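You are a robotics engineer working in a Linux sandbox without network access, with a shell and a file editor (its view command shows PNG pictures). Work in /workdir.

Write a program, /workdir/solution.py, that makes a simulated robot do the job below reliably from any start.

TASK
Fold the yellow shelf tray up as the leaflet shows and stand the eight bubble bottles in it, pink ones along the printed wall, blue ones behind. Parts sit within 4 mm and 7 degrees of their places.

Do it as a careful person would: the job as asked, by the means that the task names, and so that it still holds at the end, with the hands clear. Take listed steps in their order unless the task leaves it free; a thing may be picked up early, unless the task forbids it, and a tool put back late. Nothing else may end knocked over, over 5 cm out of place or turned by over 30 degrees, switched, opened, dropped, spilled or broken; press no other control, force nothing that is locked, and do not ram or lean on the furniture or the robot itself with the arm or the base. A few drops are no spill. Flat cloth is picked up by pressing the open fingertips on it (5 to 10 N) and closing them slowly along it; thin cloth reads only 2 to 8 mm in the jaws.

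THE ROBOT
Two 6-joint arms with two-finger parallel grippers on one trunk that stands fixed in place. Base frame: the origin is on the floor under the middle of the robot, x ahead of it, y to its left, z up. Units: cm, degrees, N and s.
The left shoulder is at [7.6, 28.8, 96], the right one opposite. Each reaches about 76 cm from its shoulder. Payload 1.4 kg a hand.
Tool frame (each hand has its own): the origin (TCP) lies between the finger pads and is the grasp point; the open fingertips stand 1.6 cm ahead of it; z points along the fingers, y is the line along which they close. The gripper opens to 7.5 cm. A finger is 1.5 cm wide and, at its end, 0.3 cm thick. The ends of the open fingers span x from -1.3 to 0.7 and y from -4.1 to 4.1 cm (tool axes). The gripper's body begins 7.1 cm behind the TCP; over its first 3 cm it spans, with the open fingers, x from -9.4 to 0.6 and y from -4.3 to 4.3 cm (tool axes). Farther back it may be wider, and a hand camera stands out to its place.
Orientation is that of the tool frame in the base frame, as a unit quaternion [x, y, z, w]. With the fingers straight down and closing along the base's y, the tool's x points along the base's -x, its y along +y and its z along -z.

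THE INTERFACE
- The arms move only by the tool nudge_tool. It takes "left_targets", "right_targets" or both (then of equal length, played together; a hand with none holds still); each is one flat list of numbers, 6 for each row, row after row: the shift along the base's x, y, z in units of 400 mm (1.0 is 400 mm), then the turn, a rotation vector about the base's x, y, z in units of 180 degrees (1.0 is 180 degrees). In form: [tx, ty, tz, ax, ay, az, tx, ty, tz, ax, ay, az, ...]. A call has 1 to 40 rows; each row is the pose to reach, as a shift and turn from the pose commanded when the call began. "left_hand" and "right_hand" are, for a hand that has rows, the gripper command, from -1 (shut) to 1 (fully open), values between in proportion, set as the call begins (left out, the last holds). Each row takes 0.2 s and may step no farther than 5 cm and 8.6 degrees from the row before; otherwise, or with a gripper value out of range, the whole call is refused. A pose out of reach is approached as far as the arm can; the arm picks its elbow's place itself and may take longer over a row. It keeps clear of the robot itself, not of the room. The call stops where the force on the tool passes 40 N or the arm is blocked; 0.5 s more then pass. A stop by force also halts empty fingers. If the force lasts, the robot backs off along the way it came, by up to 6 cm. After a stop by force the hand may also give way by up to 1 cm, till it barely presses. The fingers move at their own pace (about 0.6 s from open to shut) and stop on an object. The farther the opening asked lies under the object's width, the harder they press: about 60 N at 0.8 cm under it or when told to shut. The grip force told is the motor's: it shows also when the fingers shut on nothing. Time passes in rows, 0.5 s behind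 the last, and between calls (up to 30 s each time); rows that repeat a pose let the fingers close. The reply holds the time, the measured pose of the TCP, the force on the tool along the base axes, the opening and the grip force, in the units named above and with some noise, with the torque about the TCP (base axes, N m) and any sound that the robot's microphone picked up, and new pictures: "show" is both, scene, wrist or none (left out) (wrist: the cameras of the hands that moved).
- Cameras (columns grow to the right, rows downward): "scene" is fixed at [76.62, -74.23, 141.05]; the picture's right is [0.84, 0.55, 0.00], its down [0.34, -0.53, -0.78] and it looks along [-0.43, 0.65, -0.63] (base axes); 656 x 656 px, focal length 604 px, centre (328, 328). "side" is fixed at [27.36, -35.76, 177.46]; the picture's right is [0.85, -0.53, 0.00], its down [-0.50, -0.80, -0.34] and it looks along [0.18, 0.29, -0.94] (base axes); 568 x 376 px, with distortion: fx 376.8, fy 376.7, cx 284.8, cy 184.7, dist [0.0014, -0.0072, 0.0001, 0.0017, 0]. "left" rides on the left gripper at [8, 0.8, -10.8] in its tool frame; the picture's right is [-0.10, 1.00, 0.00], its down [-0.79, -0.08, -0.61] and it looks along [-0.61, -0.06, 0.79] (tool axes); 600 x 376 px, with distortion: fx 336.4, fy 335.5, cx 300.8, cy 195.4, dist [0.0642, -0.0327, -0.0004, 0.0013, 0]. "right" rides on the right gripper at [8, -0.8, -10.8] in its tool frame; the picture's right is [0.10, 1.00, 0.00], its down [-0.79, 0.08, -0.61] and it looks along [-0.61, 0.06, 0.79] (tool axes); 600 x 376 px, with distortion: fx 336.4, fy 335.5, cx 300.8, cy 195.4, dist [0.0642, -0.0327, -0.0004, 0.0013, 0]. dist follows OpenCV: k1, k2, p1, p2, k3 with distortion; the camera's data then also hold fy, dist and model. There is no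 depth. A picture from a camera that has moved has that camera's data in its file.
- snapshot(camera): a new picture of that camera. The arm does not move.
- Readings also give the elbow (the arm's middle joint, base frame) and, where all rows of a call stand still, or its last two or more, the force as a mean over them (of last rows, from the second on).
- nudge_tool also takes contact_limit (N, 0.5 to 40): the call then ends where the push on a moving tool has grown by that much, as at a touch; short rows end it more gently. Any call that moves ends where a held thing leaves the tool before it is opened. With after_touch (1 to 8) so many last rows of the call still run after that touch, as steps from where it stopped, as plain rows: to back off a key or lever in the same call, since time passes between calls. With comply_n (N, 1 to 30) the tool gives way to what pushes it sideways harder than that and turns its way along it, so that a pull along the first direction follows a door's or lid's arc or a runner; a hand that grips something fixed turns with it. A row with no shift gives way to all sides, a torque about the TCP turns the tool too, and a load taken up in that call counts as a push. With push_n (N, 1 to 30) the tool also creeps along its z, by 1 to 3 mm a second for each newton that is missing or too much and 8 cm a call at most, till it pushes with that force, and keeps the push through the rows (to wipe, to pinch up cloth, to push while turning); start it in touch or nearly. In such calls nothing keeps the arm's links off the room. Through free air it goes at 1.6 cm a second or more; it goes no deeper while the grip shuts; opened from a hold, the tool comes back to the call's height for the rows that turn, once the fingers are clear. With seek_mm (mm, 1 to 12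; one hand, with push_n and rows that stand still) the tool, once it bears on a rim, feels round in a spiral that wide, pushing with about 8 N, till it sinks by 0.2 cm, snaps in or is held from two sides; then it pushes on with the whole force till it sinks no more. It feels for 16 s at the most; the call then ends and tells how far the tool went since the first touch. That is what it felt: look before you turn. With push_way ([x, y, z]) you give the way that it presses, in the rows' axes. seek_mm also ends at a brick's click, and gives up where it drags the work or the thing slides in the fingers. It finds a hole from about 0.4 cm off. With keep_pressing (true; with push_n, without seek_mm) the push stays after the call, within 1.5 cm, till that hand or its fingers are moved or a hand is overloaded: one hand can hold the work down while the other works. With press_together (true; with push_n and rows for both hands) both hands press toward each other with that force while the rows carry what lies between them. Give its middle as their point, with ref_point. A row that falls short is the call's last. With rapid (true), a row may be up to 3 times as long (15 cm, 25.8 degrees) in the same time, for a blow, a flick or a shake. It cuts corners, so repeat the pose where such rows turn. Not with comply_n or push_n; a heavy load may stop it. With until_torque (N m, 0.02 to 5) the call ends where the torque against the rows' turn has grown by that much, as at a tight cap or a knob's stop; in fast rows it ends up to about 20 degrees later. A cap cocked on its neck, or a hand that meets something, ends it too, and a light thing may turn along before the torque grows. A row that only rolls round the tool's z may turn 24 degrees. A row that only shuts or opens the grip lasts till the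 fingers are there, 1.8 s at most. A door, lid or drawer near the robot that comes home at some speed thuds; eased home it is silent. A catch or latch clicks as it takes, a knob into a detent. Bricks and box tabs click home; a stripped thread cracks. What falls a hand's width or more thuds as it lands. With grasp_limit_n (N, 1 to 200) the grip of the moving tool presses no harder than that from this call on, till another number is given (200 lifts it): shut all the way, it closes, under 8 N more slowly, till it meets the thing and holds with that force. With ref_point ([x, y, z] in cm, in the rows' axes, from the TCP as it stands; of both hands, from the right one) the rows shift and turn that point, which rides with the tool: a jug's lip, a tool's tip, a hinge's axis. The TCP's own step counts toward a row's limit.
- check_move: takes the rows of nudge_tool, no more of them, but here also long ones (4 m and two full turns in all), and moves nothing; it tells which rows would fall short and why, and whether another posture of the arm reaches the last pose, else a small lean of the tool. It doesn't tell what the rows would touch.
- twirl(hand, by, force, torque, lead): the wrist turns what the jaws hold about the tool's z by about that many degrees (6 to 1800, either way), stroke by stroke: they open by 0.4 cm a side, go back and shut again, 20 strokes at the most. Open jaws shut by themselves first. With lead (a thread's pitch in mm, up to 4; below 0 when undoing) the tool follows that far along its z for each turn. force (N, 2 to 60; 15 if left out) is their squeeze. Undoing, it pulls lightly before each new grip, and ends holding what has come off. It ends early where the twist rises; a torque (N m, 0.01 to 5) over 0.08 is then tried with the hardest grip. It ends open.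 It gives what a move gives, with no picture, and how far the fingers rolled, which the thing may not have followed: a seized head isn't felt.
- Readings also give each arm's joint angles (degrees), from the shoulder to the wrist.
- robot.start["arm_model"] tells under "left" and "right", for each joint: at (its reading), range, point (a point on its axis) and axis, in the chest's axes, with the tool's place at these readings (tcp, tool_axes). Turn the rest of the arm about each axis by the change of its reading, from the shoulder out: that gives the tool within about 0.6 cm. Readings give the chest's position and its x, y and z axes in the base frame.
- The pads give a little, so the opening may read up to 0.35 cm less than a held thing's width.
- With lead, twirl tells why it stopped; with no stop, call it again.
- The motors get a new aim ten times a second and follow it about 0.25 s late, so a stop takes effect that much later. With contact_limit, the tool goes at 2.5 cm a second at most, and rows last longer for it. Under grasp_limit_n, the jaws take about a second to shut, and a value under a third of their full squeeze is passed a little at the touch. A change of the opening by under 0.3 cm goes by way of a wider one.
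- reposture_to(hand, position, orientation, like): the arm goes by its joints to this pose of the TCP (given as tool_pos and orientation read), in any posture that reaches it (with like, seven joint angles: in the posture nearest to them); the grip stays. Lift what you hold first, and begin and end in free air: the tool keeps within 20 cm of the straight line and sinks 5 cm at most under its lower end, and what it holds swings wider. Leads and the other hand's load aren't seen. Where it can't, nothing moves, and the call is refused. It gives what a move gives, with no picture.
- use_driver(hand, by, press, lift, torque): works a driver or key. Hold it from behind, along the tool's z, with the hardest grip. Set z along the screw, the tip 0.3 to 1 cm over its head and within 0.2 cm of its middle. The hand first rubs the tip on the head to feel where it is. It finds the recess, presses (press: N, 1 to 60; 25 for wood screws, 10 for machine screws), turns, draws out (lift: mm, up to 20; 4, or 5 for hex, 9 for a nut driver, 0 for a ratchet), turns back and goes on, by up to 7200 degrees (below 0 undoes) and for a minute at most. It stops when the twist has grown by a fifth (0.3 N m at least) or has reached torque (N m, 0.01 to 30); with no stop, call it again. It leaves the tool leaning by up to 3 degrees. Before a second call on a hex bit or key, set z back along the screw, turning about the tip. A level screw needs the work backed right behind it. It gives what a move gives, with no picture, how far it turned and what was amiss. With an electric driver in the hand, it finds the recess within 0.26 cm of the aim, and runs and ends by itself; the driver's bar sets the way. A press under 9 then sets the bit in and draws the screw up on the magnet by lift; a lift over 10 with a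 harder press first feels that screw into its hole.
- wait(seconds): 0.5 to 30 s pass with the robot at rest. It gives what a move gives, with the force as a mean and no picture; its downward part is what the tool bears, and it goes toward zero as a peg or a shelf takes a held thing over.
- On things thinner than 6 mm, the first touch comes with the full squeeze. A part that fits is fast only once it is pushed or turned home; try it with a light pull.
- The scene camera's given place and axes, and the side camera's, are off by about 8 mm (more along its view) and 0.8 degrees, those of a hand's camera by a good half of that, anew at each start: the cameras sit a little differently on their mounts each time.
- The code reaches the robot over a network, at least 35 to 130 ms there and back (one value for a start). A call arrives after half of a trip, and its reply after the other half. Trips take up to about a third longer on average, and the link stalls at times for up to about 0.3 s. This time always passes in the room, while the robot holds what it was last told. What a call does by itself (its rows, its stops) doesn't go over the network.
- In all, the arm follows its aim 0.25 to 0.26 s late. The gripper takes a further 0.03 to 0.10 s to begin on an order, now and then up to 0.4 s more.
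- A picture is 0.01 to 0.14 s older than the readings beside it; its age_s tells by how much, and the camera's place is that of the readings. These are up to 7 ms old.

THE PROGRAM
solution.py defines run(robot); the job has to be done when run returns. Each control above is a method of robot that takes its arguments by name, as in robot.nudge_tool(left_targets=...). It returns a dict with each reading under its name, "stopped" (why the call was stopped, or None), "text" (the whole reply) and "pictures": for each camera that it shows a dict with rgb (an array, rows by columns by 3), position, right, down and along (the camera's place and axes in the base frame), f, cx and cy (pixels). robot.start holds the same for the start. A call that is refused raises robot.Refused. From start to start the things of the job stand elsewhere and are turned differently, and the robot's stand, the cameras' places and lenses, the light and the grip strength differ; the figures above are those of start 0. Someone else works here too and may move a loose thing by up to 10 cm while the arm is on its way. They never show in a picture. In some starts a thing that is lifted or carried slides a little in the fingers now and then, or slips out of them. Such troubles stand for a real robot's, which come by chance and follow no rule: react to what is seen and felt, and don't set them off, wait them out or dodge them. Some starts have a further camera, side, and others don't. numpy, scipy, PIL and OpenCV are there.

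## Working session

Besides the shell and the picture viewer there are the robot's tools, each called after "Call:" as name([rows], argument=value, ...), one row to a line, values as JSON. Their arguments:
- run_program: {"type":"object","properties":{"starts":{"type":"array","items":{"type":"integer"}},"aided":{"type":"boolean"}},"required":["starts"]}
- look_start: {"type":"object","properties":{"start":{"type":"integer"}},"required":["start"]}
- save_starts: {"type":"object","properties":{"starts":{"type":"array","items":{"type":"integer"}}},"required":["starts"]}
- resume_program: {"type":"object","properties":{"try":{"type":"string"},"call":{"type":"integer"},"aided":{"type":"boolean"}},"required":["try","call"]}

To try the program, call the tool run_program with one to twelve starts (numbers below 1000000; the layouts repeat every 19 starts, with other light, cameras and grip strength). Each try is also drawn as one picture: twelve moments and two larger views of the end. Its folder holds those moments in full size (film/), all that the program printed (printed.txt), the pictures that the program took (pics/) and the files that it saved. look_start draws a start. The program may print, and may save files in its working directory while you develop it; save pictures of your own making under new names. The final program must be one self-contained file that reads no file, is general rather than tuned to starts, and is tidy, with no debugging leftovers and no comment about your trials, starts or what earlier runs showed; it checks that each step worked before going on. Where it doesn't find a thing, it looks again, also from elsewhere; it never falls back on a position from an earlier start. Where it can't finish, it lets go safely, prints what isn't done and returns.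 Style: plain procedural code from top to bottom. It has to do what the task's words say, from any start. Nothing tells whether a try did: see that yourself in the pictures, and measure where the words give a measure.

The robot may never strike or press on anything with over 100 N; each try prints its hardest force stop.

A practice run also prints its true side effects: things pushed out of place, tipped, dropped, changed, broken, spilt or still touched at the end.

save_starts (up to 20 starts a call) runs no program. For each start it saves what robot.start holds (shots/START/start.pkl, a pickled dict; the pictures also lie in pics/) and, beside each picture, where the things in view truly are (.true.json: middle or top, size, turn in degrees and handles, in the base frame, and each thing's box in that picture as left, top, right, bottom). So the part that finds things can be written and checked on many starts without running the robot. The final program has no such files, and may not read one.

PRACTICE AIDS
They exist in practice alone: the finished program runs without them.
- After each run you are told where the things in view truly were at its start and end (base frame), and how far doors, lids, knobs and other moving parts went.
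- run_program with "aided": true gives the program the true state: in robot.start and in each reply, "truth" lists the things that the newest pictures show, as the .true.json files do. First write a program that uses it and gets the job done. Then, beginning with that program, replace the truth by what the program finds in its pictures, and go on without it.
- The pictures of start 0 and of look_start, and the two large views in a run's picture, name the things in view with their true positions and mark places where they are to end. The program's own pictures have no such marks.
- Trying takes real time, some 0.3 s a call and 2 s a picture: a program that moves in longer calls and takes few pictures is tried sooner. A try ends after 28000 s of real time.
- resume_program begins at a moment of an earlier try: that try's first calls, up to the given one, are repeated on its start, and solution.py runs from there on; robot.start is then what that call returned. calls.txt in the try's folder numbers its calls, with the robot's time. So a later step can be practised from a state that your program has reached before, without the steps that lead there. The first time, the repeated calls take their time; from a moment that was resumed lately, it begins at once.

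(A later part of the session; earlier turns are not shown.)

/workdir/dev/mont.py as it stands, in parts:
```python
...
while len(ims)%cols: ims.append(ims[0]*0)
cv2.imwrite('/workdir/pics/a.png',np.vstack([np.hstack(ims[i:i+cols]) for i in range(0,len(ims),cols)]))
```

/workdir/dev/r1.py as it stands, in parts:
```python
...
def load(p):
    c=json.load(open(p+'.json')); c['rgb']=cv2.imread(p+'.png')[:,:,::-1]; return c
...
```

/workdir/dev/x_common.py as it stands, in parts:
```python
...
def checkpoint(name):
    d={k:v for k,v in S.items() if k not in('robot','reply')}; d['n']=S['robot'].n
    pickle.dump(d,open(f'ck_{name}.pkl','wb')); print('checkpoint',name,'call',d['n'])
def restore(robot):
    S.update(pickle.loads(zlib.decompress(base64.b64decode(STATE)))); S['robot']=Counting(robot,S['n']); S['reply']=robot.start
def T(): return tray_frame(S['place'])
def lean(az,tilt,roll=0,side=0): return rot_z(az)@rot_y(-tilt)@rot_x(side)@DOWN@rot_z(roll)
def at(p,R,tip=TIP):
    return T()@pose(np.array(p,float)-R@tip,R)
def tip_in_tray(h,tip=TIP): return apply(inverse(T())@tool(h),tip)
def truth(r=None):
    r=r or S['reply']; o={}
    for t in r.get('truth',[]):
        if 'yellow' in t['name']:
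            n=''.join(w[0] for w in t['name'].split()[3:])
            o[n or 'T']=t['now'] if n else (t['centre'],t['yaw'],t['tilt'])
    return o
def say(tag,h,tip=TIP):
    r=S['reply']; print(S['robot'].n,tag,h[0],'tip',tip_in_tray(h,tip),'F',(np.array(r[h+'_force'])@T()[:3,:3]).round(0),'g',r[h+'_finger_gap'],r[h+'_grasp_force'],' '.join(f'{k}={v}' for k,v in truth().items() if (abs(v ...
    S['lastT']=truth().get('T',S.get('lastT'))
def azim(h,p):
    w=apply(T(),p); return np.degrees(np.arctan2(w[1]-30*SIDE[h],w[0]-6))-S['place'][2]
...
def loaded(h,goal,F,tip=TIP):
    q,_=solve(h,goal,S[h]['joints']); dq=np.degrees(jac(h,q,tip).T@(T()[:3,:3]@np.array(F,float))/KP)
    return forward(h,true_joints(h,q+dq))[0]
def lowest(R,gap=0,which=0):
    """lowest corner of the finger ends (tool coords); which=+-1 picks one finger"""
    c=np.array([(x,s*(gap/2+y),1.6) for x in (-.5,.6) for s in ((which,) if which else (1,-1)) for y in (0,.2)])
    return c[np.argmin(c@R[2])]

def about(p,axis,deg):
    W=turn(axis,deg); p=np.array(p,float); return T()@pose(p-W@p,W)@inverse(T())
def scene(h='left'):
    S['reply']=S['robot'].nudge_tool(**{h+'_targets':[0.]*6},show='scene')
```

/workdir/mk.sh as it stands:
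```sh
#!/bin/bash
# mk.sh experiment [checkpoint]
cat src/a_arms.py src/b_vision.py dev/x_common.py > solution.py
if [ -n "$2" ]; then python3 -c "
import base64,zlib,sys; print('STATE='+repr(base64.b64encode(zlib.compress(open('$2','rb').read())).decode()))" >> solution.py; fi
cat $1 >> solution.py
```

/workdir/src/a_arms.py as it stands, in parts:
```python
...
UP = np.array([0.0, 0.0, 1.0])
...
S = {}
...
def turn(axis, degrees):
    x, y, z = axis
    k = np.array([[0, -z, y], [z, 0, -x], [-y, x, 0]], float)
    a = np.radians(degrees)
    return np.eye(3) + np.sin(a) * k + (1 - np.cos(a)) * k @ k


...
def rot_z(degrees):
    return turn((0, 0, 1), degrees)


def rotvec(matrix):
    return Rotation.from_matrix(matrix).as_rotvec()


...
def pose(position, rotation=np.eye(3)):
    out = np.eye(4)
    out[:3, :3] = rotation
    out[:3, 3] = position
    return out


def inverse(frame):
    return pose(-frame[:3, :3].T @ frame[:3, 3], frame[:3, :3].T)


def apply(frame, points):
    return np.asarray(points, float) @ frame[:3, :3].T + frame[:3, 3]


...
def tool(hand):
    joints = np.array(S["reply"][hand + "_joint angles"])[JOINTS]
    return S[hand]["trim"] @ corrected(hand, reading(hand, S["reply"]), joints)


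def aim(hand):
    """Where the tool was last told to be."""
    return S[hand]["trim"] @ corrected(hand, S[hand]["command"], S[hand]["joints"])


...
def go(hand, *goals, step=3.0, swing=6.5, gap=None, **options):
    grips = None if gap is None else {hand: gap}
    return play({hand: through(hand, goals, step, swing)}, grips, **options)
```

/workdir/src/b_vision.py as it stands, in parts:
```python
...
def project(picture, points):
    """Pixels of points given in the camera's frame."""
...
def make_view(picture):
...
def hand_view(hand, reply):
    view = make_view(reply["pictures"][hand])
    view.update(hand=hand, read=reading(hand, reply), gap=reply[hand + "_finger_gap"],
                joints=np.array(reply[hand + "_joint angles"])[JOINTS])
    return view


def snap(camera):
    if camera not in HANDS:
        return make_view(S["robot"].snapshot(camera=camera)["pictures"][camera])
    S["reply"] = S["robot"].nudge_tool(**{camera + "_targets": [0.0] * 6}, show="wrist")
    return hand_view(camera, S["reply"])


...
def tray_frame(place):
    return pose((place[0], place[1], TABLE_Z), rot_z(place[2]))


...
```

Call:
resume_program(try="005_start12", call=19, aided=true)

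```text
start 12: the program ran to its end; ended at 101 s after 36 calls; force stops 1, the hardest at 40 N; side effects: shelf tray is still touched; picture: runs/016_start12/film.png
truly, at the start (base frame, cm): yellow shelf tray middle [41.3, 5.9, 74.1], turned -96.0 degrees; small bubble bottle middle [30.9, 36.8, 79.9], turned -14.0 degrees; small bubble bottle middle [32.9, -22.4, 79.9], turned -9.0 degrees; small bubble bottle middle [32.3, 43.9, 79.9], turned 5.0 degrees; small bubble bottle middle [36.4, -37.4, 79.9], turned 78.0 degrees; small bubble bottle middle [43.8, -26.0, 79.9], turned 88.0 degrees; small bubble bottle middle [38.5, 32.4, 79.9], turned 24.0 degrees; small bubble bottle middle [57.7, -31.5, 79.9], turned -5.0 degrees; small bubble bottle middle [56.7, 45.2, 79.9], turned 160.0 degrees; yellow shelf tray left front ear middle [35.0, 19.3, 74.1], turned to -0.0 degrees (shut 90.0, open 0.0); yellow shelf tray right front ear middle [32.2, -5.7, 74.1], turned to 0.0 degrees (shut 90.0, open 0.0); yellow shelf tray right inner wall middle [39.2, -12.5, 74.1], turned to -0.0 degrees (shut 90.0, open 0.0); yellow shelf tray right wall top middle [39.5, -9.8, 74.1], turned to -0.0 degrees (shut 90.0, open 0.0); yellow shelf tray left outer wall middle [42.8, 18.9, 74.1], turned to 0.0 degrees (shut 90.0, open 0.0); yellow shelf tray left wall top middle [43.1, 21.6, 74.1], turned to -0.0 degrees (shut 90.0, open 0.0); yellow shelf tray right outer wall middle [39.8, -7.0, 74.1], turned to 0.0 degrees (shut 90.0, open 0.0)
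truly, at the end (base frame, cm): yellow shelf tray middle [41.9, 5.4, 74.1], turned -101.0 degrees; small bubble bottle middle [30.9, 36.8, 79.9], turned -14.0 degrees; small bubble bottle middle [32.9, -22.4, 79.9], turned -9.0 degrees; small bubble bottle middle [32.3, 43.9, 79.9], turned 5.0 degrees; small bubble bottle middle [36.4, -37.4, 79.9], turned 78.0 degrees; small bubble bottle middle [43.8, -26.0, 79.9], turned 88.0 degrees; small bubble bottle middle [38.5, 32.4, 79.9], turned 24.0 degrees; small bubble bottle middle [57.7, -31.5, 79.9], turned -5.0 degrees; small bubble bottle middle [56.7, 45.2, 79.9], turned 160.0 degrees; yellow shelf tray left front ear middle [36.6, 19.2, 74.2], turned to 1.3 degrees (shut 90.0, open 0.0); yellow shelf tray right outer wall middle [39.5, -7.4, 74.2], turned to 0.2 degrees (shut 90.0, open 0.0); yellow shelf tray front wall middle [34.1, 6.9, 74.2], turned to 0.3 degrees (shut 90.0, open 0.0); yellow shelf tray back wall middle [49.7, 4.0, 74.1], turned to 0.0 degrees (shut 90.0, open 0.0); yellow shelf tray right front ear middle [32.0, -5.5, 74.2], turned to 0.3 degrees (shut 90.0, open 0.0); yellow shelf tray left outer wall middle [44.3, 18.2, 74.2], turned to 0.2 degrees (shut 90.0, open 0.0); yellow shelf tray right wall top middle [39.0, -10.1, 74.2], turned to -0.0 degrees (shut 90.0, open 0.0)
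truly, parts that move: yellow shelf tray left front ear turns from 90 (shut) to 0 (open) degrees: -0 at the start, -0 to 1.4 on the way, 1.3 at the end; yellow shelf tray right front ear turns from 90 (shut) to 0 (open) degrees: 0 at the start, 0 to 0.3 on the way, 0.3 at the end; yellow shelf tray right inner wall turns from 90 (shut) to 0 (open) degrees: -0 at the start, -0 to -0 on the way, -0 at the end; yellow shelf tray right wall top turns from 90 (shut) to 0 (open) degrees: -0 at the start, -0 to -0 on the way, -0 at the end; yellow shelf tray left outer wall turns from 90 (shut) to 0 (open) degrees: 0 at the start, 0 to 0.4 on the way, 0.2 at the end; yellow shelf tray left wall top turns from 90 (shut) to 0 (open) degrees: -0 at the start, -0 to -0 on the way, -0 at the end; yellow shelf tray right outer wall turns from 90 (shut) to 0 (open) degrees: 0 at the start, 0 to 0.3 on the way, 0.2 at the end; yellow shelf tray left inner wall turns from 90 (shut) to 0 (open) degrees: -0 at the start, -0 to -0 on the way, -0 at the end
[ 0.  -1.7  1.6] 16.438671468409638
21 above l tip [-12.21   7.99   0.69] F [-0. -0.  1.] g 3.03 0.1 T=([41.3, 5.9, 74.1], -96.0, 0)
  STOP call 22 stopped in row 4 (left hand): the force on the tool passed its limit at 40 N (the readings are from after the stop); the commanded pose is now the measured one
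22 land l tip [-11.71   8.13   0.17] F [ 0. -1. -1.] g 3.03 0.1 
25 shut r tip [-5.23 -7.93 -0.13] F [-3. -3. 18.] g 5.44 10.3 T=([41.3, 6.0, 74.2], -96.0, 0)
26 roll r tip [-4.48 -8.09 -0.22] F [ 1.  0. 16.] g 3.11 0.5 T=([41.1, 6.0, 74.2], -97.0, 0)
27 under l tip [-9.6   8.59  0.26] F [-5.  1.  6.] g 3.03 0.0 T=([41.6, 5.4, 74.2], -101.0, 0) lfe=1.4
28 under l tip [-9.25  8.18  0.72] F [-0. -0. -1.] g 3.03 0.0 lfe=1.4
30 off r tip [-8.85 -9.05  5.85] F [-0.  1. -1.] g 7.51 0.1 T=([41.9, 5.4, 74.1], -101.0, 0) lfe=1.3
32 hold r tip [-0.51 -4.97 -0.43] F [-3. -4. 27.] g 0.0 42.8 lfe=1.3
checkpoint under call 32
34 arc20 l tip [-9.22  8.12  1.37] F [ 0. -1. -2.] g 3.03 0.0 lfe=1.3
35 arc30 l tip [-8.97  8.14  1.97] F [-0. -0. -1.] g 3.03 0.0 lfe=1.3
36 arc45 l tip [-8.35  8.12  2.76] F [-0. -1. -2.] g 3.03 0.1 lfe=1.3
37 arc30 l tip [-9.05  8.18  1.96] F [-1.  1.  2.] g 3.03 0.0 lfe=1.3
38 arc15 l tip [-9.44  8.14  0.99] F [0. 0. 0.] g 3.03 0.1 lfe=1.3
39 arc45 l tip [-8.32  8.19  2.88] F [-0.  0. -1.] g 3.03 0.1 lfe=1.3
40 arc60 l tip [-7.47  8.18  3.46] F [ 0. -0. -1.] g 3.03 0.1 lfe=1.3
41 arc75 l tip [-6.5   8.13  3.96] F [ 0. -0. -1.] g 3.03 0.0 lfe=1.3
42 arc90 l tip [-5.48  8.1   4.14] F [-0.  1.  1.] g 3.03 0.1 lfe=1.3
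43 arc60 l tip [-7.58  7.94  3.37] F [ 0.  1. -0.] g 3.03 0.0 lfe=1.3
44 arc30 l tip [-9.04  8.02  1.87] F [ 0. -0.  1.] g 3.03 0.1 lfe=1.3
45 arc90 l tip [-5.41  8.11  4.19] F [-2.  1.  1.] g 3.03 0.0 lfe=1.3
46 arc120 l tip [-3.73  8.3   3.39] F [-2.  1.  1.] g 3.03 0.1 lfe=1.3
47 arc90 l tip [-5.58  7.92  3.85] F [ 1. -0. -1.] g 3.03 0.0 lfe=1.3
48 arc60 l tip [-7.64  7.98  3.27] F [ 1. -0.  0.] g 3.03 0.0 lfe=1.3
49 arc45 l tip [-8.43  8.02  2.73] F [ 1. -0.  1.] g 3.03 0.0 lfe=1.3
50 arc120 l tip [-3.61  8.19  3.56] F [0. 0. 1.] g 3.03 0.1 lfe=1.3
51 arc145 l tip [-2.41  8.24  2.36] F [-2.  1.  1.] g 3.03 0.1 lfe=1.3
52 arc120 l tip [-3.34  7.74  3.39] F [ 2. -1. -2.] g 3.03 0.1 lfe=1.3
53 arc90 l tip [-5.43  7.82  3.9 ] F [ 1. -0. -1.] g 3.03 0.0 lfe=1.3
54 arc60 l tip [-7.58  7.96  3.34] F [ 0. -1. -0.] g 3.03 0.0 lfe=1.3
```

```bash
cd /workdir && cat > dev/t.py <<'EOF'
import pickle,json,glob,sys
exec(open('src/a_arms.py').read()); exec(open('src/b_vision.py').read())
out=[]
for n in range(19):
    st=pickle.load(open(f'shots/{n}/start.pkl','rb'))
    tr=json.load(open(glob.glob(f'shots/{n}/pics/*scene.true.json')[0]))
    tr=tr if isinstance(tr,list) else tr.get('things',tr)
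    t=[x for x in tr if x['name']=='yellow shelf tray'][0]
    F=tray_frame([*t['centre'][:2],t['yaw']+90])
    v=make_view(st['pictures']['scene'])
    xs=np.arange(32,-24,-.25); ys=np.arange(40,-40,-.25)
    Y,X=np.meshgrid(ys,xs); P=apply(inverse(v['pose'])@F,np.stack([X,Y,0*X],-1)); px=project(v,P).astype(np.float32)
    im=cv2.remap(v['rgb'],px[...,0],px[...,1],cv2.INTER_LINEAR); cv2.putText(im,f"{n} {t['centre'][:2]} {t['yaw']+90:.0f}",(2,14),0,.45,(255,0,0)); out.append(im)
out.append(out[0]*0)
cv2.imwrite('pics/a.png',np.vstack([np.hstack(out[i:i+4]) for i in range(0,20,4)])[...,::-1])
EOF
python3 dev/t.py
```

```text
(no output)
```

View /workdir/pics/a.png

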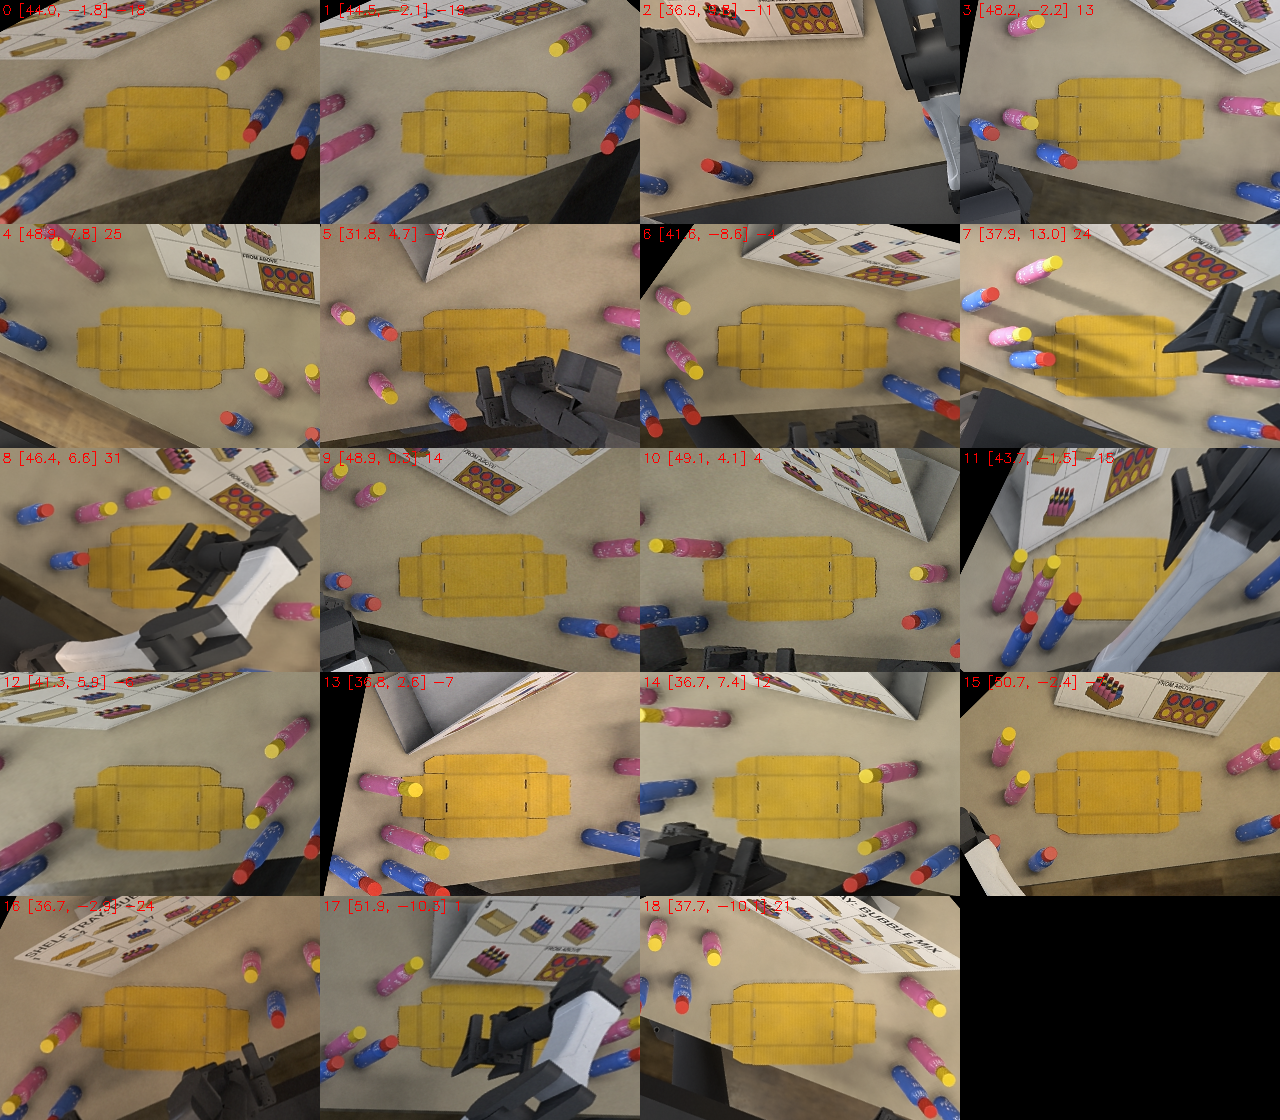

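```bash
cd /workdir && cat > dev/e5.py <<'EOF'
def prise(h,p0,out,R,Sq,th,press=16,g=6.2,dip=1):
    out=np.array(out,float); axis=np.cross(out,UP); R0=R; R=turn(axis,-dip)@R
    sg=-np.sign(R[:,1]@out)
    inner=np.array([.6,sg*g/2,1.6])
    go(h,at((*p0,4),R,inner),at((*p0,1),R,inner),gap=g,hold=1)
    G=at((*p0,0),R,inner)
    go(h,loaded(h,G,(0,0,-press+5),inner*[1,.5,1]),step=.4,hold=1)
    go(h,aim(h),gap=0,grasp_limit_n=Sq,hold=6); g=S['reply'][h+'_finger_gap']; inner=np.array([.6,sg*g/2,1.6]); say('shut',h,inner); print('  outer',tip_in_tray(h,inner*[1,-1,1]))
    p=tip_in_tray(h,inner); p[2]=0; G=at(p,R,inner); o=[]
    for a in range(2,20,2):
        go(h,loaded(h,about(p,axis,a)@G,(0,0,-press),inner),step=1,swing=2); w=truth().get('fw',0); o.append(w)
        if w>th or S['reply'][h+'_grasp_force']<1: break
    print(o); return w>th
def run(robot):
    restore(robot); scene()
    L=lean(0,40)@rot_z(90); 
    if (L@[1,0,0])[1]<0: L=lean(0,40)@rot_z(-90)
    g=3; tip=lowest(L,g); tip[0]=0; y=8
    go('left',at((-11.8,y,10),L,tip),at((-11.8,y,1),L,tip),gap=g,hold=1); say('above','left',tip)
    go('left',at((-11.5,y,.4),L,tip),step=.4,hold=1); say('land','left',tip)
    for dip in (3,5,1):
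        if prise('right',(-4.7,-6),(-1,0,0),lean(90,20),10,6.5,dip=dip): break
        h='right'; go(h,pose((0,0,2))@aim(h),gap=7.5,hold=1)
    else: return
    go('left',at((-9.3,y,.45),L,tip),step=.4,hold=1); say('under','left',tip)
    go('left',at((-9.2,y,1),L,tip),step=.4,hold=1); say('under','left',tip)
    h='right'; go(h,pose((0,0,2))@aim(h),gap=7.5,hold=1); go(h,pose((0,0,5))@aim(h)); say('off',h)
    RH=lean(80,28); go(h,at((0,-4,5),RH),at((0,-4,1),RH),gap=0,grasp_limit_n=200); go(h,loaded(h,at((0,-4,0),RH),(0,0,-20)),step=.4,hold=1); say('hold',h)
    checkpoint('under'); scene()
    h='left'
    if truth()['fw']<5: return
    def arc(a,r=4): return at((-5.5-r*np.cos(np.radians(a)),y,r*np.sin(np.radians(a))+.0),L,tip)
    for a in (20,30,45,30,15,45,60,75,90,60,30,90,120,90,60,45,120,145,120,90,60):
        cur=S.get('a',10); S['a']=a
        go(h,*[arc(b) for b in np.linspace(cur,a,5)[1:]],hold=2); say(f'arc{a}',h,tip)
    snap('scene')
EOF
./mk.sh dev/e5.py runs/005_start12/ck_survey.pkl
```

```text
(no output)
```

Call:
resume_program(try="005_start12", call=19, aided=true)

```text
start 12: the program ran to its end; ended at 96 s after 42 calls; force stops 0; side effects: shelf tray front is still touched; picture: runs/017_start12/film.png
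truly, at the start (base frame, cm): yellow shelf tray middle [41.3, 5.9, 74.1], turned -96.0 degrees; small bubble bottle middle [30.9, 36.8, 79.9], turned -14.0 degrees; small bubble bottle middle [32.9, -22.4, 79.9], turned -9.0 degrees; small bubble bottle middle [32.3, 43.9, 79.9], turned 5.0 degrees; small bubble bottle middle [36.4, -37.4, 79.9], turned 78.0 degrees; small bubble bottle middle [43.8, -26.0, 79.9], turned 88.0 degrees; small bubble bottle middle [38.5, 32.4, 79.9], turned 24.0 degrees; small bubble bottle middle [57.7, -31.5, 79.9], turned -5.0 degrees; small bubble bottle middle [56.7, 45.2, 79.9], turned 160.0 degrees; yellow shelf tray left front ear middle [35.0, 19.3, 74.1], turned to -0.0 degrees (shut 90.0, open 0.0); yellow shelf tray right front ear middle [32.2, -5.7, 74.1], turned to 0.0 degrees (shut 90.0, open 0.0); yellow shelf tray right inner wall middle [39.2, -12.5, 74.1], turned to -0.0 degrees (shut 90.0, open 0.0); yellow shelf tray right wall top middle [39.5, -9.8, 74.1], turned to -0.0 degrees (shut 90.0, open 0.0); yellow shelf tray left outer wall middle [42.8, 18.9, 74.1], turned to 0.0 degrees (shut 90.0, open 0.0); yellow shelf tray left wall top middle [43.1, 21.6, 74.1], turned to -0.0 degrees (shut 90.0, open 0.0); yellow shelf tray right outer wall middle [39.8, -7.0, 74.1], turned to 0.0 degrees (shut 90.0, open 0.0)
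truly, at the end (base frame, cm): yellow shelf tray middle [44.2, 4.5, 74.2], turned -94.0 degrees; small bubble bottle middle [30.9, 36.8, 79.9], turned -14.0 degrees; small bubble bottle middle [32.9, -22.4, 79.9], turned -9.0 degrees; small bubble bottle middle [32.3, 43.9, 79.9], turned 5.0 degrees; small bubble bottle middle [36.4, -37.4, 79.9], turned 78.0 degrees; small bubble bottle middle [43.8, -26.0, 79.9], turned 88.0 degrees; small bubble bottle middle [38.5, 32.4, 79.9], turned 24.0 degrees; small bubble bottle middle [57.7, -31.5, 79.9], turned -5.0 degrees; small bubble bottle middle [56.7, 45.2, 79.9], turned 160.0 degrees; yellow shelf tray left front ear middle [37.2, 17.5, 74.2], turned to 1.2 degrees (shut 90.0, open 0.0); yellow shelf tray front wall middle [36.3, 5.0, 74.1], turned to -0.0 degrees (shut 90.0, open 0.0); yellow shelf tray right front ear middle [35.6, -7.6, 74.2], turned to 0.6 degrees (shut 90.0, open 0.0); yellow shelf tray left outer wall middle [45.0, 17.4, 74.2], turned to 0.1 degrees (shut 90.0, open 0.0); yellow shelf tray right outer wall middle [43.4, -8.5, 74.2], turned to 0.0 degrees (shut 90.0, open 0.0); yellow shelf tray left wall top middle [45.2, 20.2, 74.2], turned to -0.1 degrees (shut 90.0, open 0.0); yellow shelf tray left inner wall middle [45.3, 22.9, 74.2], turned to -0.0 degrees (shut 90.0, open 0.0)
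truly, parts that move: yellow shelf tray left front ear turns from 90 (shut) to 0 (open) degrees: -0 at the start, -0 to 1.2 on the way, 1.2 at the end; yellow shelf tray right front ear turns from 90 (shut) to 0 (open) degrees: 0 at the start, 0 to 0.6 on the way, 0.6 at the end; yellow shelf tray right inner wall turns from 90 (shut) to 0 (open) degrees: -0 at the start, -0 to -0 on the way, -0 at the end; yellow shelf tray right wall top turns from 90 (shut) to 0 (open) degrees: -0 at the start, -0 to -0 on the way, -0 at the end; yellow shelf tray left outer wall turns from 90 (shut) to 0 (open) degrees: 0 at the start, 0 to 0.2 on the way, 0.1 at the end; yellow shelf tray left wall top turns from 90 (shut) to 0 (open) degrees: -0 at the start, -0.1 to -0 on the way, -0.1 at the end; yellow shelf tray right outer wall turns from 90 (shut) to 0 (open) degrees: 0 at the start, 0 to 0.1 on the way, 0 at the end; yellow shelf tray left inner wall turns from 90 (shut) to 0 (open) degrees: -0 at the start, -0 to -0 on the way, -0 at the end
21 above l tip [-12.1    7.96   0.88] F [-0. -1.  1.] g 3.03 0.1 T=([41.3, 5.9, 74.1], -96.0, 0)
22 land l tip [-11.73   8.09   0.31] F [-1. -0.  1.] g 3.03 0.1 
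25 shut r tip [-8.76 -5.9  -0.09] F [-1. -1. 19.] g 0.0 44.4 T=([40.4, 6.1, 74.2], -97.0, 0) rfe=0.5
  outer [-8.76 -5.9  -0.09]
[-0.0, -0.0, -0.0, -0.0, -0.0, -0.0, -0.0, -0.0, -0.0]
38 shut r tip [-11.94  -5.78  -0.09] F [ -9. -14.  27.] g 0.0 44.8 T=([42.1, 5.2, 74.2], -96.0, 0) lfe=0.8 rfe=0.5
  outer [-11.94  -5.78  -0.09]
[-0.0, -0.0, -0.0, -0.0, -0.0, -0.0, -0.0, -0.0, -0.0]
51 shut r tip [-7.37 -5.99 -0.09] F [-1. -1. 12.] g 1.63 6.2 T=([42.7, 5.2, 74.2], -95.0, 0) lfe=0.8 rfe=0.5
  outer [-9.   -6.01 -0.1 ]
[0.0, 0.0, 0.0, 0.0, 0.0, 0.0, 0.0, 0.0, 0.0]
```

```bash
cd /workdir && cat > dev/e4.py <<'EOF'
def ang(h,R0,axis): return np.degrees(rotvec((inverse(T())@tool(h))[:3,:3]@R0.T)@axis)
def trick(h,p0,out,R,Sq,angles,press=16,g=6.4,keys=('bw',),dip=1):
    out=np.array(out,float); axis=np.cross(out,UP); R0=R; R=turn(axis,-dip)@R
    sg=-np.sign(R[:,1]@out)
    inner=np.array([.6,sg*g/2,1.6])
    go(h,at((*p0,6),R,inner),at((*p0,1),R,inner),gap=g,hold=1)
    G=at((*p0,0),R,inner)
    go(h,loaded(h,G,(0,0,-press+5),inner*[1,.7,1]),step=.4,hold=1); say('land',h,inner); snap(h)
    go(h,aim(h),gap=0,grasp_limit_n=Sq,hold=6); g=S['reply'][h+'_finger_gap']; inner=np.array([.6,sg*g/2,1.6]); say('shut',h,inner); snap(h); scene()
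    p=tip_in_tray(h,inner); p[2]=0; G=at(p,R,inner)
    o=[]
    for th in angles:
        go(h,loaded(h,about(p,axis,th)@G,(0,0,-press),inner),step=1,swing=4); r=S['reply']
        o.append(f"{th}:{ang(h,R0,axis):.1f}/{[truth().get(k) for k in keys]}/{r[h+'_grasp_force']}/{r[h+'_finger_gap']}")
        if S['reply'][h+'_grasp_force']<1 or r[h+'_finger_gap']<2: break
    print(' '.join(o)); snap('scene')
    go(h,pose((0,0,1))@aim(h),gap=7.5,hold=3); say('open',h,inner)
    go(h,pose((0,0,7))@aim(h)); scene(); say('off',h)
    t=truth()
    if 'T' in t: S['place']=np.array([*t['T'][0][:2],t['T'][1]+90])+[-.1,0,0]
def run(robot):
    restore(robot); scene()
    h='right'; A=(2,4,6,8,10,12,14,16,20,24,28,32,36,40)
    for Sq,tilt in ((7,0),(7,15),(4,0)):
        trick(h,(-.5,-14.),(0,-1,0),lean(0,tilt),Sq,A,g=7.4,keys=('row','rwt','riw'))
EOF
./mk.sh dev/e4.py runs/005_start12/ck_survey.pkl
```

```text
(no output)
```

Call:
resume_program(try="005_start12", call=19, aided=true)

```text
start 12: the program ran to its end; ended at 97 s after 46 calls; force stops 0; side effects: none; picture: runs/018_start12/film.png
truly, at the start (base frame, cm): yellow shelf tray middle [41.3, 5.9, 74.1], turned -96.0 degrees; small bubble bottle middle [30.9, 36.8, 79.9], turned -14.0 degrees; small bubble bottle middle [32.9, -22.4, 79.9], turned -9.0 degrees; small bubble bottle middle [32.3, 43.9, 79.9], turned 5.0 degrees; small bubble bottle middle [36.4, -37.4, 79.9], turned 78.0 degrees; small bubble bottle middle [43.8, -26.0, 79.9], turned 88.0 degrees; small bubble bottle middle [38.5, 32.4, 79.9], turned 24.0 degrees; small bubble bottle middle [57.7, -31.5, 79.9], turned -5.0 degrees; small bubble bottle middle [56.7, 45.2, 79.9], turned 160.0 degrees; yellow shelf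 tray left front ear middle [35.0, 19.3, 74.1], turned to -0.0 degrees (shut 90.0, open 0.0); yellow shelf tray right front ear middle [32.2, -5.7, 74.1], turned to 0.0 degrees (shut 90.0, open 0.0); yellow shelf tray right inner wall middle [39.2, -12.5, 74.1], turned to -0.0 degrees (shut 90.0, open 0.0); yellow shelf tray right wall top middle [39.5, -9.8, 74.1], turned to -0.0 degrees (shut 90.0, open 0.0); yellow shelf tray left outer wall middle [42.8, 18.9, 74.1], turned to 0.0 degrees (shut 90.0, open 0.0); yellow shelf tray left wall top middle [43.1, 21.6, 74.1], turned to -0.0 degrees (shut 90.0, open 0.0); yellow shelf tray right outer wall middle [39.8, -7.0, 74.1], turned to 0.0 degrees (shut 90.0, open 0.0)
truly, at the end (base frame, cm): yellow shelf tray middle [41.4, 5.1, 74.2], turned -97.0 degrees; small bubble bottle middle [30.9, 36.8, 79.9], turned -14.0 degrees; small bubble bottle middle [32.9, -22.4, 79.9], turned -9.0 degrees; small bubble bottle middle [32.3, 43.9, 79.9], turned 5.0 degrees; small bubble bottle middle [36.4, -37.4, 79.9], turned 78.0 degrees; small bubble bottle middle [43.8, -26.0, 79.9], turned 88.0 degrees; small bubble bottle middle [38.5, 32.4, 79.9], turned 24.0 degrees; small bubble bottle middle [57.7, -31.5, 79.9], turned -5.0 degrees; small bubble bottle middle [56.7, 45.2, 79.9], turned 160.0 degrees; yellow shelf tray right inner wall middle [39.0, -13.3, 74.3], turned to 3.5 degrees (shut 90.0, open 0.0); yellow shelf tray right wall top middle [39.3, -10.6, 74.2], turned to 0.6 degrees (shut 90.0, open 0.0); yellow shelf tray right outer wall middle [39.7, -7.8, 74.2], turned to -0.1 degrees (shut 90.0, open 0.0); yellow shelf tray right back ear middle [47.5, -8.4, 74.2], turned to 0.1 degrees (shut 90.0, open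 0.0); yellow shelf tray right front ear middle [32.0, -6.4, 74.2], turned to 0.1 degrees (shut 90.0, open 0.0); yellow shelf tray back wall middle [49.2, 4.0, 74.2], turned to 0.1 degrees (shut 90.0, open 0.0); yellow shelf tray front wall middle [33.5, 6.1, 74.2], turned to 0.1 degrees (shut 90.0, open 0.0)
truly, parts that move: yellow shelf tray left front ear turns from 90 (shut) to 0 (open) degrees: -0 at the start, -0 to -0 on the way, -0 at the end; yellow shelf tray right front ear turns from 90 (shut) to 0 (open) degrees: 0 at the start, 0 to 0.1 on the way, 0.1 at the end; yellow shelf tray right inner wall turns from 90 (shut) to 0 (open) degrees: -0 at the start, -0 to 10.3 on the way, 3.5 at the end; yellow shelf tray right wall top turns from 90 (shut) to 0 (open) degrees: -0 at the start, -0.2 to 8.9 on the way, 0.6 at the end; yellow shelf tray left outer wall turns from 90 (shut) to 0 (open) degrees: 0 at the start, 0 to 0 on the way, 0 at the end; yellow shelf tray left wall top turns from 90 (shut) to 0 (open) degrees: -0 at the start, -0 to -0 on the way, -0 at the end; yellow shelf tray right outer wall turns from 90 (shut) to 0 (open) degrees: 0 at the start, -0.3 to 0.1 on the way, -0.1 at the end; yellow shelf tray left inner wall turns from 90 (shut) to 0 (open) degrees: -0 at the start, -0 to -0 on the way, -0 at the end
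22 land r tip [ -0.51 -14.59  -0.19] F [ 0. -1. 12.] g 7.47 0.0 T=([41.3, 5.9, 74.1], -96.0, 0)
24 shut r tip [ -0.52 -14.9   -0.19] F [ 2. -0. 11.] g 6.14 7.5 T=([41.3, 5.7, 74.1], -97.0, 0) rwt=0.7
2:1.0/[-0.1, 1.3, 0.8]/7.2/6.14 4:2.6/[-0.1, 1.7, 1.4]/6.8/6.14 6:4.4/[0.1, 1.4, 1.1]/0.7/4.66
31 open r tip [ -0.42 -15.9    0.02] F [ 0. -1.  7.] g 7.47 0.0 T=([41.4, 5.3, 74.1], -97.0, 0) riw=1.1 rwt=1.4
33 off r tip [  0.12 -18.88   6.88] F [ 0.  0. -2.] g 7.47 0.0 T=([41.4, 5.3, 74.2], -97.0, 0) riw=1.1 rwt=1.4
35 land r tip [ -1.22 -14.76  -0.24] F [-2. -2. 16.] g 7.47 0.0 riw=1.1 rwt=1.4
37 shut r tip [ -1.06 -15.23  -0.21] F [-3. -2. 12.] g 5.14 6.7 T=([41.4, 5.0, 74.2], -97.0, 0) riw=1.6 rwt=1.3
2:0.6/[-0.2, 1.3, 2.9]/6.1/5.14 4:2.5/[-0.1, 2.2, 4.4]/6.4/5.11 6:4.2/[-0.1, 3.2, 5.2]/5.9/5.11 8:6.3/[-0.2, 4.0, 6.5]/6.1/5.11 10:8.4/[-0.2, 5.3, 7.7]/5.1/5.11 12:10.5/[-0.2, 6.6, 8.6]/4.9/5.11 14:12.2/[-0.2, 7.7, 9.4]/4.5/5.11 16:14.2/[-0.2, 8.9, 10.3]/4.7/5.11 20:17.9/[-0.1, -0.2, 1.5]/0.2/3.26
50 open r tip [ -1.4  -15.98   0.42] F [ 0. -2.  6.] g 7.44 0.2 T=([41.4, 5.3, 74.2], -97.0, 0) riw=1.6 rwt=0.5
52 off r tip [ -1.61 -17.38   7.62] F [ 1.  2. -0.] g 7.47 0.1 T=([41.3, 5.5, 74.2], -97.0, 0) riw=1.6 rwt=0.5
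54 land r tip [ -0.56 -14.48  -0.21] F [ 1. -0. 13.] g 7.47 0.1 T=([41.3, 5.5, 74.1], -97.0, 0) riw=1.6 rwt=0.5
56 shut r tip [ -0.46 -14.91  -0.22] F [-1. -1. 10.] g 5.44 3.6 T=([41.3, 5.2, 74.2], -97.0, 0) riw=1.9 rwt=0.8
2:0.7/[-0.1, 1.4, 3.5]/3.2/5.4 4:2.3/[-0.1, 2.2, 4.3]/2.5/5.4 6:4.9/[-0.3, 0.6, 3.5]/0.1/4.51
63 open r tip [ -0.42 -16.17   0.08] F [ 2. -0.  6.] g 7.47 0.1 T=([41.4, 5.0, 74.2], -97.0, 0) riw=3.5 rwt=0.6
65 off r tip [  0.28 -18.39   6.81] F [-0.  0. -1.] g 7.51 0.2 T=([41.4, 5.1, 74.2], -97.0, 0) riw=3.5 rwt=0.6
```

```bash
cd /workdir && cat > dev/e4.py <<'EOF'
def ang(h,R0,axis): return np.degrees(rotvec((inverse(T())@tool(h))[:3,:3]@R0.T)@axis)
def ratchet(h,p0,out,R,steps,press=16,g=6.4,keys=('bw',),dip=1):
    out=np.array(out,float); axis=np.cross(out,UP); R0=R; R=turn(axis,-dip)@R
    sg=-np.sign(R[:,1]@out)
    I=lambda g: np.array([.6,sg*g/2,1.6])
    go(h,at((*p0,6),R,I(g)),at((*p0,1),R,I(g)),gap=g,hold=1)
    G=at((*p0,0),R,I(g))
    go(h,loaded(h,G,(0,0,-press+5),I(g)*[1,.7,1]),step=.4,hold=1); say('land',h,I(g))
    K=lambda: [truth().get(k) for k in keys]
    for Sq,top in steps:
        go(h,aim(h),gap=0,grasp_limit_n=Sq,hold=6); g=S['reply'][h+'_finger_gap']; say('shut',h,I(g))
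        if g<3: break
        p=tip_in_tray(h,I(g)); p[2]=0; 
        p1=np.array([*p0,0.]); p1+=out*((p-p1)@out); G=at(p1,R,I(g)); o=[]
        for th in np.linspace(0,top,5)[1:]:
            go(h,loaded(h,about(p1,axis,th)@G,(0,0,-press),I(g)),step=1,swing=4); r=S['reply']
            o.append(f"{th}:{K()}/{r[h+'_grasp_force']}/{r[h+'_finger_gap']}")
            if r[h+'_grasp_force']<1 or r[h+'_finger_gap']<2: break
        print('  ',' '.join(o))
        g+=.7; G=at(p1-out*.2,R,I(g))
        go(h,loaded(h,about(p1,axis,th)@G,(0,0,-6),I(g)),gap=g,hold=1); a=K()
        go(h,loaded(h,G,(0,0,-press+5),I(g)*[1,.7,1]),step=1,swing=4,hold=1); print('   rest',a,K())
    snap('scene')
    go(h,pose((0,0,1))@aim(h),gap=7.5,hold=3)
    go(h,pose((0,0,7))@aim(h)); scene(); say('off',h)
    t=truth()
    if 'T' in t: S['place']=np.array([*t['T'][0][:2],t['T'][1]+90])+[-.1,0,0]
def run(robot):
    restore(robot); scene()
    h='right'
    ratchet(h,(4.2,-4),(1,0,0),lean(90,25),((7,4),(7,7),(8,11),(9,16),(10,24),(10,36)),g=6.9)
    ratchet(h,(-.5,-14.),(0,-1,0),lean(0,20),((6,5),(6,12),(6,20),(6,32),(6,44)),g=7.4,keys=('row','rwt','riw'))
EOF
./mk.sh dev/e4.py runs/005_start12/ck_survey.pkl
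```

```text
(no output)
```

Call:
resume_program(try="005_start12", call=19, aided=true)

```text
start 12: the program ran to its end; ended at 185 s after 76 calls; force stops 0; side effects: none; picture: runs/019_start12/film.png
truly, at the start (base frame, cm): yellow shelf tray middle [41.3, 5.9, 74.1], turned -96.0 degrees; small bubble bottle middle [30.9, 36.8, 79.9], turned -14.0 degrees; small bubble bottle middle [32.9, -22.4, 79.9], turned -9.0 degrees; small bubble bottle middle [32.3, 43.9, 79.9], turned 5.0 degrees; small bubble bottle middle [36.4, -37.4, 79.9], turned 78.0 degrees; small bubble bottle middle [43.8, -26.0, 79.9], turned 88.0 degrees; small bubble bottle middle [38.5, 32.4, 79.9], turned 24.0 degrees; small bubble bottle middle [57.7, -31.5, 79.9], turned -5.0 degrees; small bubble bottle middle [56.7, 45.2, 79.9], turned 160.0 degrees; yellow shelf tray left front ear middle [35.0, 19.3, 74.1], turned to -0.0 degrees (shut 90.0, open 0.0); yellow shelf tray right front ear middle [32.2, -5.7, 74.1], turned to 0.0 degrees (shut 90.0, open 0.0); yellow shelf tray right inner wall middle [39.2, -12.5, 74.1], turned to -0.0 degrees (shut 90.0, open 0.0); yellow shelf tray right wall top middle [39.5, -9.8, 74.1], turned to -0.0 degrees (shut 90.0, open 0.0); yellow shelf tray left outer wall middle [42.8, 18.9, 74.1], turned to 0.0 degrees (shut 90.0, open 0.0); yellow shelf tray left wall top middle [43.1, 21.6, 74.1], turned to -0.0 degrees (shut 90.0, open 0.0); yellow shelf tray right outer wall middle [39.8, -7.0, 74.1], turned to 0.0 degrees (shut 90.0, open 0.0)
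truly, at the end (base frame, cm): yellow shelf tray middle [42.5, 4.7, 74.2], turned -97.0 degrees; small bubble bottle middle [30.9, 36.8, 79.9], turned -14.0 degrees; small bubble bottle middle [32.9, -22.4, 79.9], turned -9.0 degrees; small bubble bottle middle [32.3, 43.9, 79.9], turned 5.0 degrees; small bubble bottle middle [36.4, -37.4, 79.9], turned 78.0 degrees; small bubble bottle middle [43.8, -26.0, 79.9], turned 88.0 degrees; small bubble bottle middle [38.5, 32.4, 79.9], turned 24.0 degrees; small bubble bottle middle [57.7, -31.5, 79.9], turned -5.0 degrees; small bubble bottle middle [56.7, 45.2, 79.9], turned 160.0 degrees; yellow shelf tray right inner wall middle [40.2, -13.7, 74.7], turned to 14.6 degrees (shut 90.0, open 0.0); yellow shelf tray right wall top middle [40.6, -11.0, 74.2], turned to -0.8 degrees (shut 90.0, open 0.0); yellow shelf tray right outer wall middle [40.9, -8.2, 74.2], turned to -0.2 degrees (shut 90.0, open 0.0); yellow shelf tray right front ear middle [33.2, -6.9, 74.2], turned to 0.0 degrees (shut 90.0, open 0.0); yellow shelf tray right back ear middle [48.7, -8.7, 74.2], turned to 0.1 degrees (shut 90.0, open 0.0); yellow shelf tray front wall middle [34.6, 5.6, 74.2], turned to 0.0 degrees (shut 90.0, open 0.0); yellow shelf tray back wall middle [50.3, 3.7, 74.2], turned to 0.1 degrees (shut 90.0, open 0.0)
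truly, parts that move: yellow shelf tray left front ear turns from 90 (shut) to 0 (open) degrees: -0 at the start, -0 to -0 on the way, -0 at the end; yellow shelf tray right front ear turns from 90 (shut) to 0 (open) degrees: 0 at the start, 0 to 0 on the way, 0 at the end; yellow shelf tray right inner wall turns from 90 (shut) to 0 (open) degrees: -0 at the start, -0.1 to 48.3 on the way, 14.6 at the end; yellow shelf tray right wall top turns from 90 (shut) to 0 (open) degrees: -0 at the start, -4.2 to 5 on the way, -0.8 at the end; yellow shelf tray left outer wall turns from 90 (shut) to 0 (open) degrees: 0 at the start, 0 to 0 on the way, 0 at the end; yellow shelf tray left wall top turns from 90 (shut) to 0 (open) degrees: -0 at the start, -0 to -0 on the way, -0 at the end; yellow shelf tray right outer wall turns from 90 (shut) to 0 (open) degrees: 0 at the start, -2 to 0.6 on the way, -0.2 at the end; yellow shelf tray left inner wall turns from 90 (shut) to 0 (open) degrees: -0 at the start, -0 to -0 on the way, -0 at the end
1. 13.] g 6.03 5.1 T=([41.4, 5.9, 74.1], -96.0, 0)
   1.0:[2.2]/4.4/6.03 2.0:[2.9]/4.4/6.03 3.0:[4.4]/4.1/6.03 4.0:[5.7]/5.3/6.03
   rest [0.5] [0.5]
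30 shut r tip [ 4.33 -4.65 -0.21] F [-1. -3. 13.] g 5.92 7.0 T=([41.5, 5.9, 74.1], -96.0, 0)
   1.75:[2.1]/6.2/5.92 3.5:[4.2]/6.2/5.92 5.25:[1.1]/0.0/4.77
   rest [1.1] [1.1]
36 shut r tip [ 4.66 -4.62 -0.22] F [-0. -2. 13.] g 5.77 6.6 T=([41.7, 5.9, 74.1], -96.0, 0) bw=1.1
   2.75:[3.5]/6.3/5.77 5.5:[1.0]/0.2/4.7
   rest [1.0] [1.0]
41 shut r tip [ 4.92 -4.62 -0.24] F [-2. -3. 14.] g 5.7 6.7 T=([41.9, 5.9, 74.1], -96.0, 0)
   4.0:[1.1]/0.1/5.59
   rest [1.1] [1.1]
45 shut r tip [ 5.16 -4.61 -0.2 ] F [-1. -3. 12.] g 5.55 6.8 T=([42.0, 6.0, 74.1], -96.0, 0) bw=1.0 row=0.6
   6.0:[7.6]/10.9/5.33 12.0:[0.1]/0.1/3.55
   rest [0.1] [0.1]
50 shut r tip [ 5.8  -4.55 -0.2 ] F [-1. -2. 13.] g 5.14 6.7 T=([42.2, 5.9, 74.2], -96.0, 0) row=0.5
   9.0:[0.1]/0.1/3.18
   rest [0.1] [0.1]
57 off r tip [ 8.29 -5.22  6.24] F [-0. -1. -2.] g 7.47 0.0 T=([42.2, 6.0, 74.2], -96.0, 0)
59 land r tip [ -1.38 -14.66  -0.26] F [-2. -2. 18.] g 7.44 0.1 rwt=0.8
60 shut r tip [ -1.3  -14.94  -0.25] F [-1. -2. 15.] g 5.4 6.5 T=([42.2, 5.8, 74.2], -96.0, 0) rwt=1.0
   1.25:[-0.2, 1.3, 0.1]/7.0/5.4 2.5:[-0.2, 1.9, 1.0]/6.7/5.4 3.75:[-0.2, 2.7, 1.9]/6.0/5.4 5.0:[-0.2, 3.2, 2.4]/6.5/5.4
   rest [-0.1, 1.8, 1.2] [-0.2, 1.7, 1.2]
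67 shut r tip [ -1.17 -15.13  -0.2 ] F [-0.  0. 12.] g 5.33 4.3 T=([42.2, 5.7, 74.2], -96.0, 0) riw=0.6 rwt=1.3
   3.0:[-0.2, 2.4, 1.7]/4.2/5.33 6.0:[-0.2, 4.2, 3.5]/3.2/5.33 9.0:[-0.1, 0.5, 0.4]/0.0/3.7
   rest [-0.2, 1.1, 0.4] [-0.2, 0.8, 0.4]
73 shut r tip [ -1.09 -15.76  -0.22] F [-3. -1. 12.] g 4.92 7.2 T=([42.3, 5.4, 74.2], -96.0, 0) riw=0.5
   5.0:[-0.1, 0.4, 1.9]/1.5/4.85 10.0:[-0.1, 0.5, 1.2]/0.1/3.55
   rest [-0.2, 1.0, 1.2] [-0.2, 0.5, 1.2]
78 shut r tip [ -1.01 -16.18  -0.2 ] F [-1.  1. 12.] g 4.81 6.1 T=([42.3, 5.2, 74.2], -96.0, 0) riw=1.3
   8.0:[-0.2, 1.2, 7.2]/4.8/4.77 16.0:[-0.2, 5.0, 11.4]/4.2/4.77 24.0:[-0.2, 3.2, 21.3]/7.0/4.48 32.0:[-0.2, 2.1, 30.2]/5.3/4.44
   rest [-0.2, -0.6, 8.6] [-0.2, -1.1, 8.4]
85 shut r tip [ -0.96 -16.54  -0.22] F [-0.  0. 12.] g 4.48 7.9 T=([42.4, 5.0, 74.2], -96.0, 0) riw=7.7 rwt=-1.5
   11.0:[-0.1, -0.4, 16.3]/6.4/4.48 22.0:[-0.1, 0.5, 26.2]/5.0/4.44 33.0:[-0.3, 0.1, 37.7]/1.4/4.25 44.0:[-0.3, 0.1, 48.3]/4.8/4.25
   rest [-0.4, -1.9, 15.4] [-2.0, -4.2, 9.4]
95 off r tip [ -1.37 -19.93   6.96] F [ 0.  1. -1.] g 7.51 0.2 T=([42.5, 4.7, 74.2], -97.0, 0) riw=14.6 rwt=-0.8
```

```bash
cd /workdir && python3 - <<'EOF'
s=open('dev/e4.py').read()
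s+='''    checkpoint('inner')
    print('=====')
    RH=lean(azim('left',(0,6,0)),20); go('left',at((0,6,12),RH),at((0,6,1),RH),gap=0); go('left',loaded('left',at((0,6,0),RH),(0,0,-18)),step=.4,hold=1)
    R=lean(90,40)@rot_z(90)
    if (R@[1,0,0])[0]>0: R=lean(90,40)@rot_z(-90)
    tip=np.array([0,0,1.6])
    go(h,at((0,-23,7),R,tip),at((0,-23,.6),R,tip),gap=0,grasp_limit_n=200,hold=1); say('low',h,tip)
    go(h,at((0,-19,.6),R,tip),at((0,-14,.9),R,tip),step=1); say('under',h,tip)
    checkpoint('underend')
    def arc(a,r=3.8): return at((0,-10.52-r*np.cos(np.radians(a)),r*np.sin(np.radians(a))),R,tip)
    cur=15
    for a,w in ((45,0),(15,0),(45,10),(15,0),(70,0),(15,0),(90,0),(15,0),(15,10),(90,10),(15,0),(120,0),(15,0),(140,0),(15,0),(140,10),(15,0),(15,20)):
        go(h,*[arc(b) for b in np.linspace(cur,a,7)[1:]],hold=1); cur=a
        if w: S['reply']=S['robot'].wait(seconds=w)
        t=truth(); print(a,w,[t.get(k) for k in ('row','rwt','riw')],(np.array(S['reply'][h+'_force'])@T()[:3,:3]).round(1))
'''
open('dev/e6.py','w').write(s)
EOF
./mk.sh dev/e6.py runs/005_start12/ck_survey.pkl
```

```text
(no output)
```

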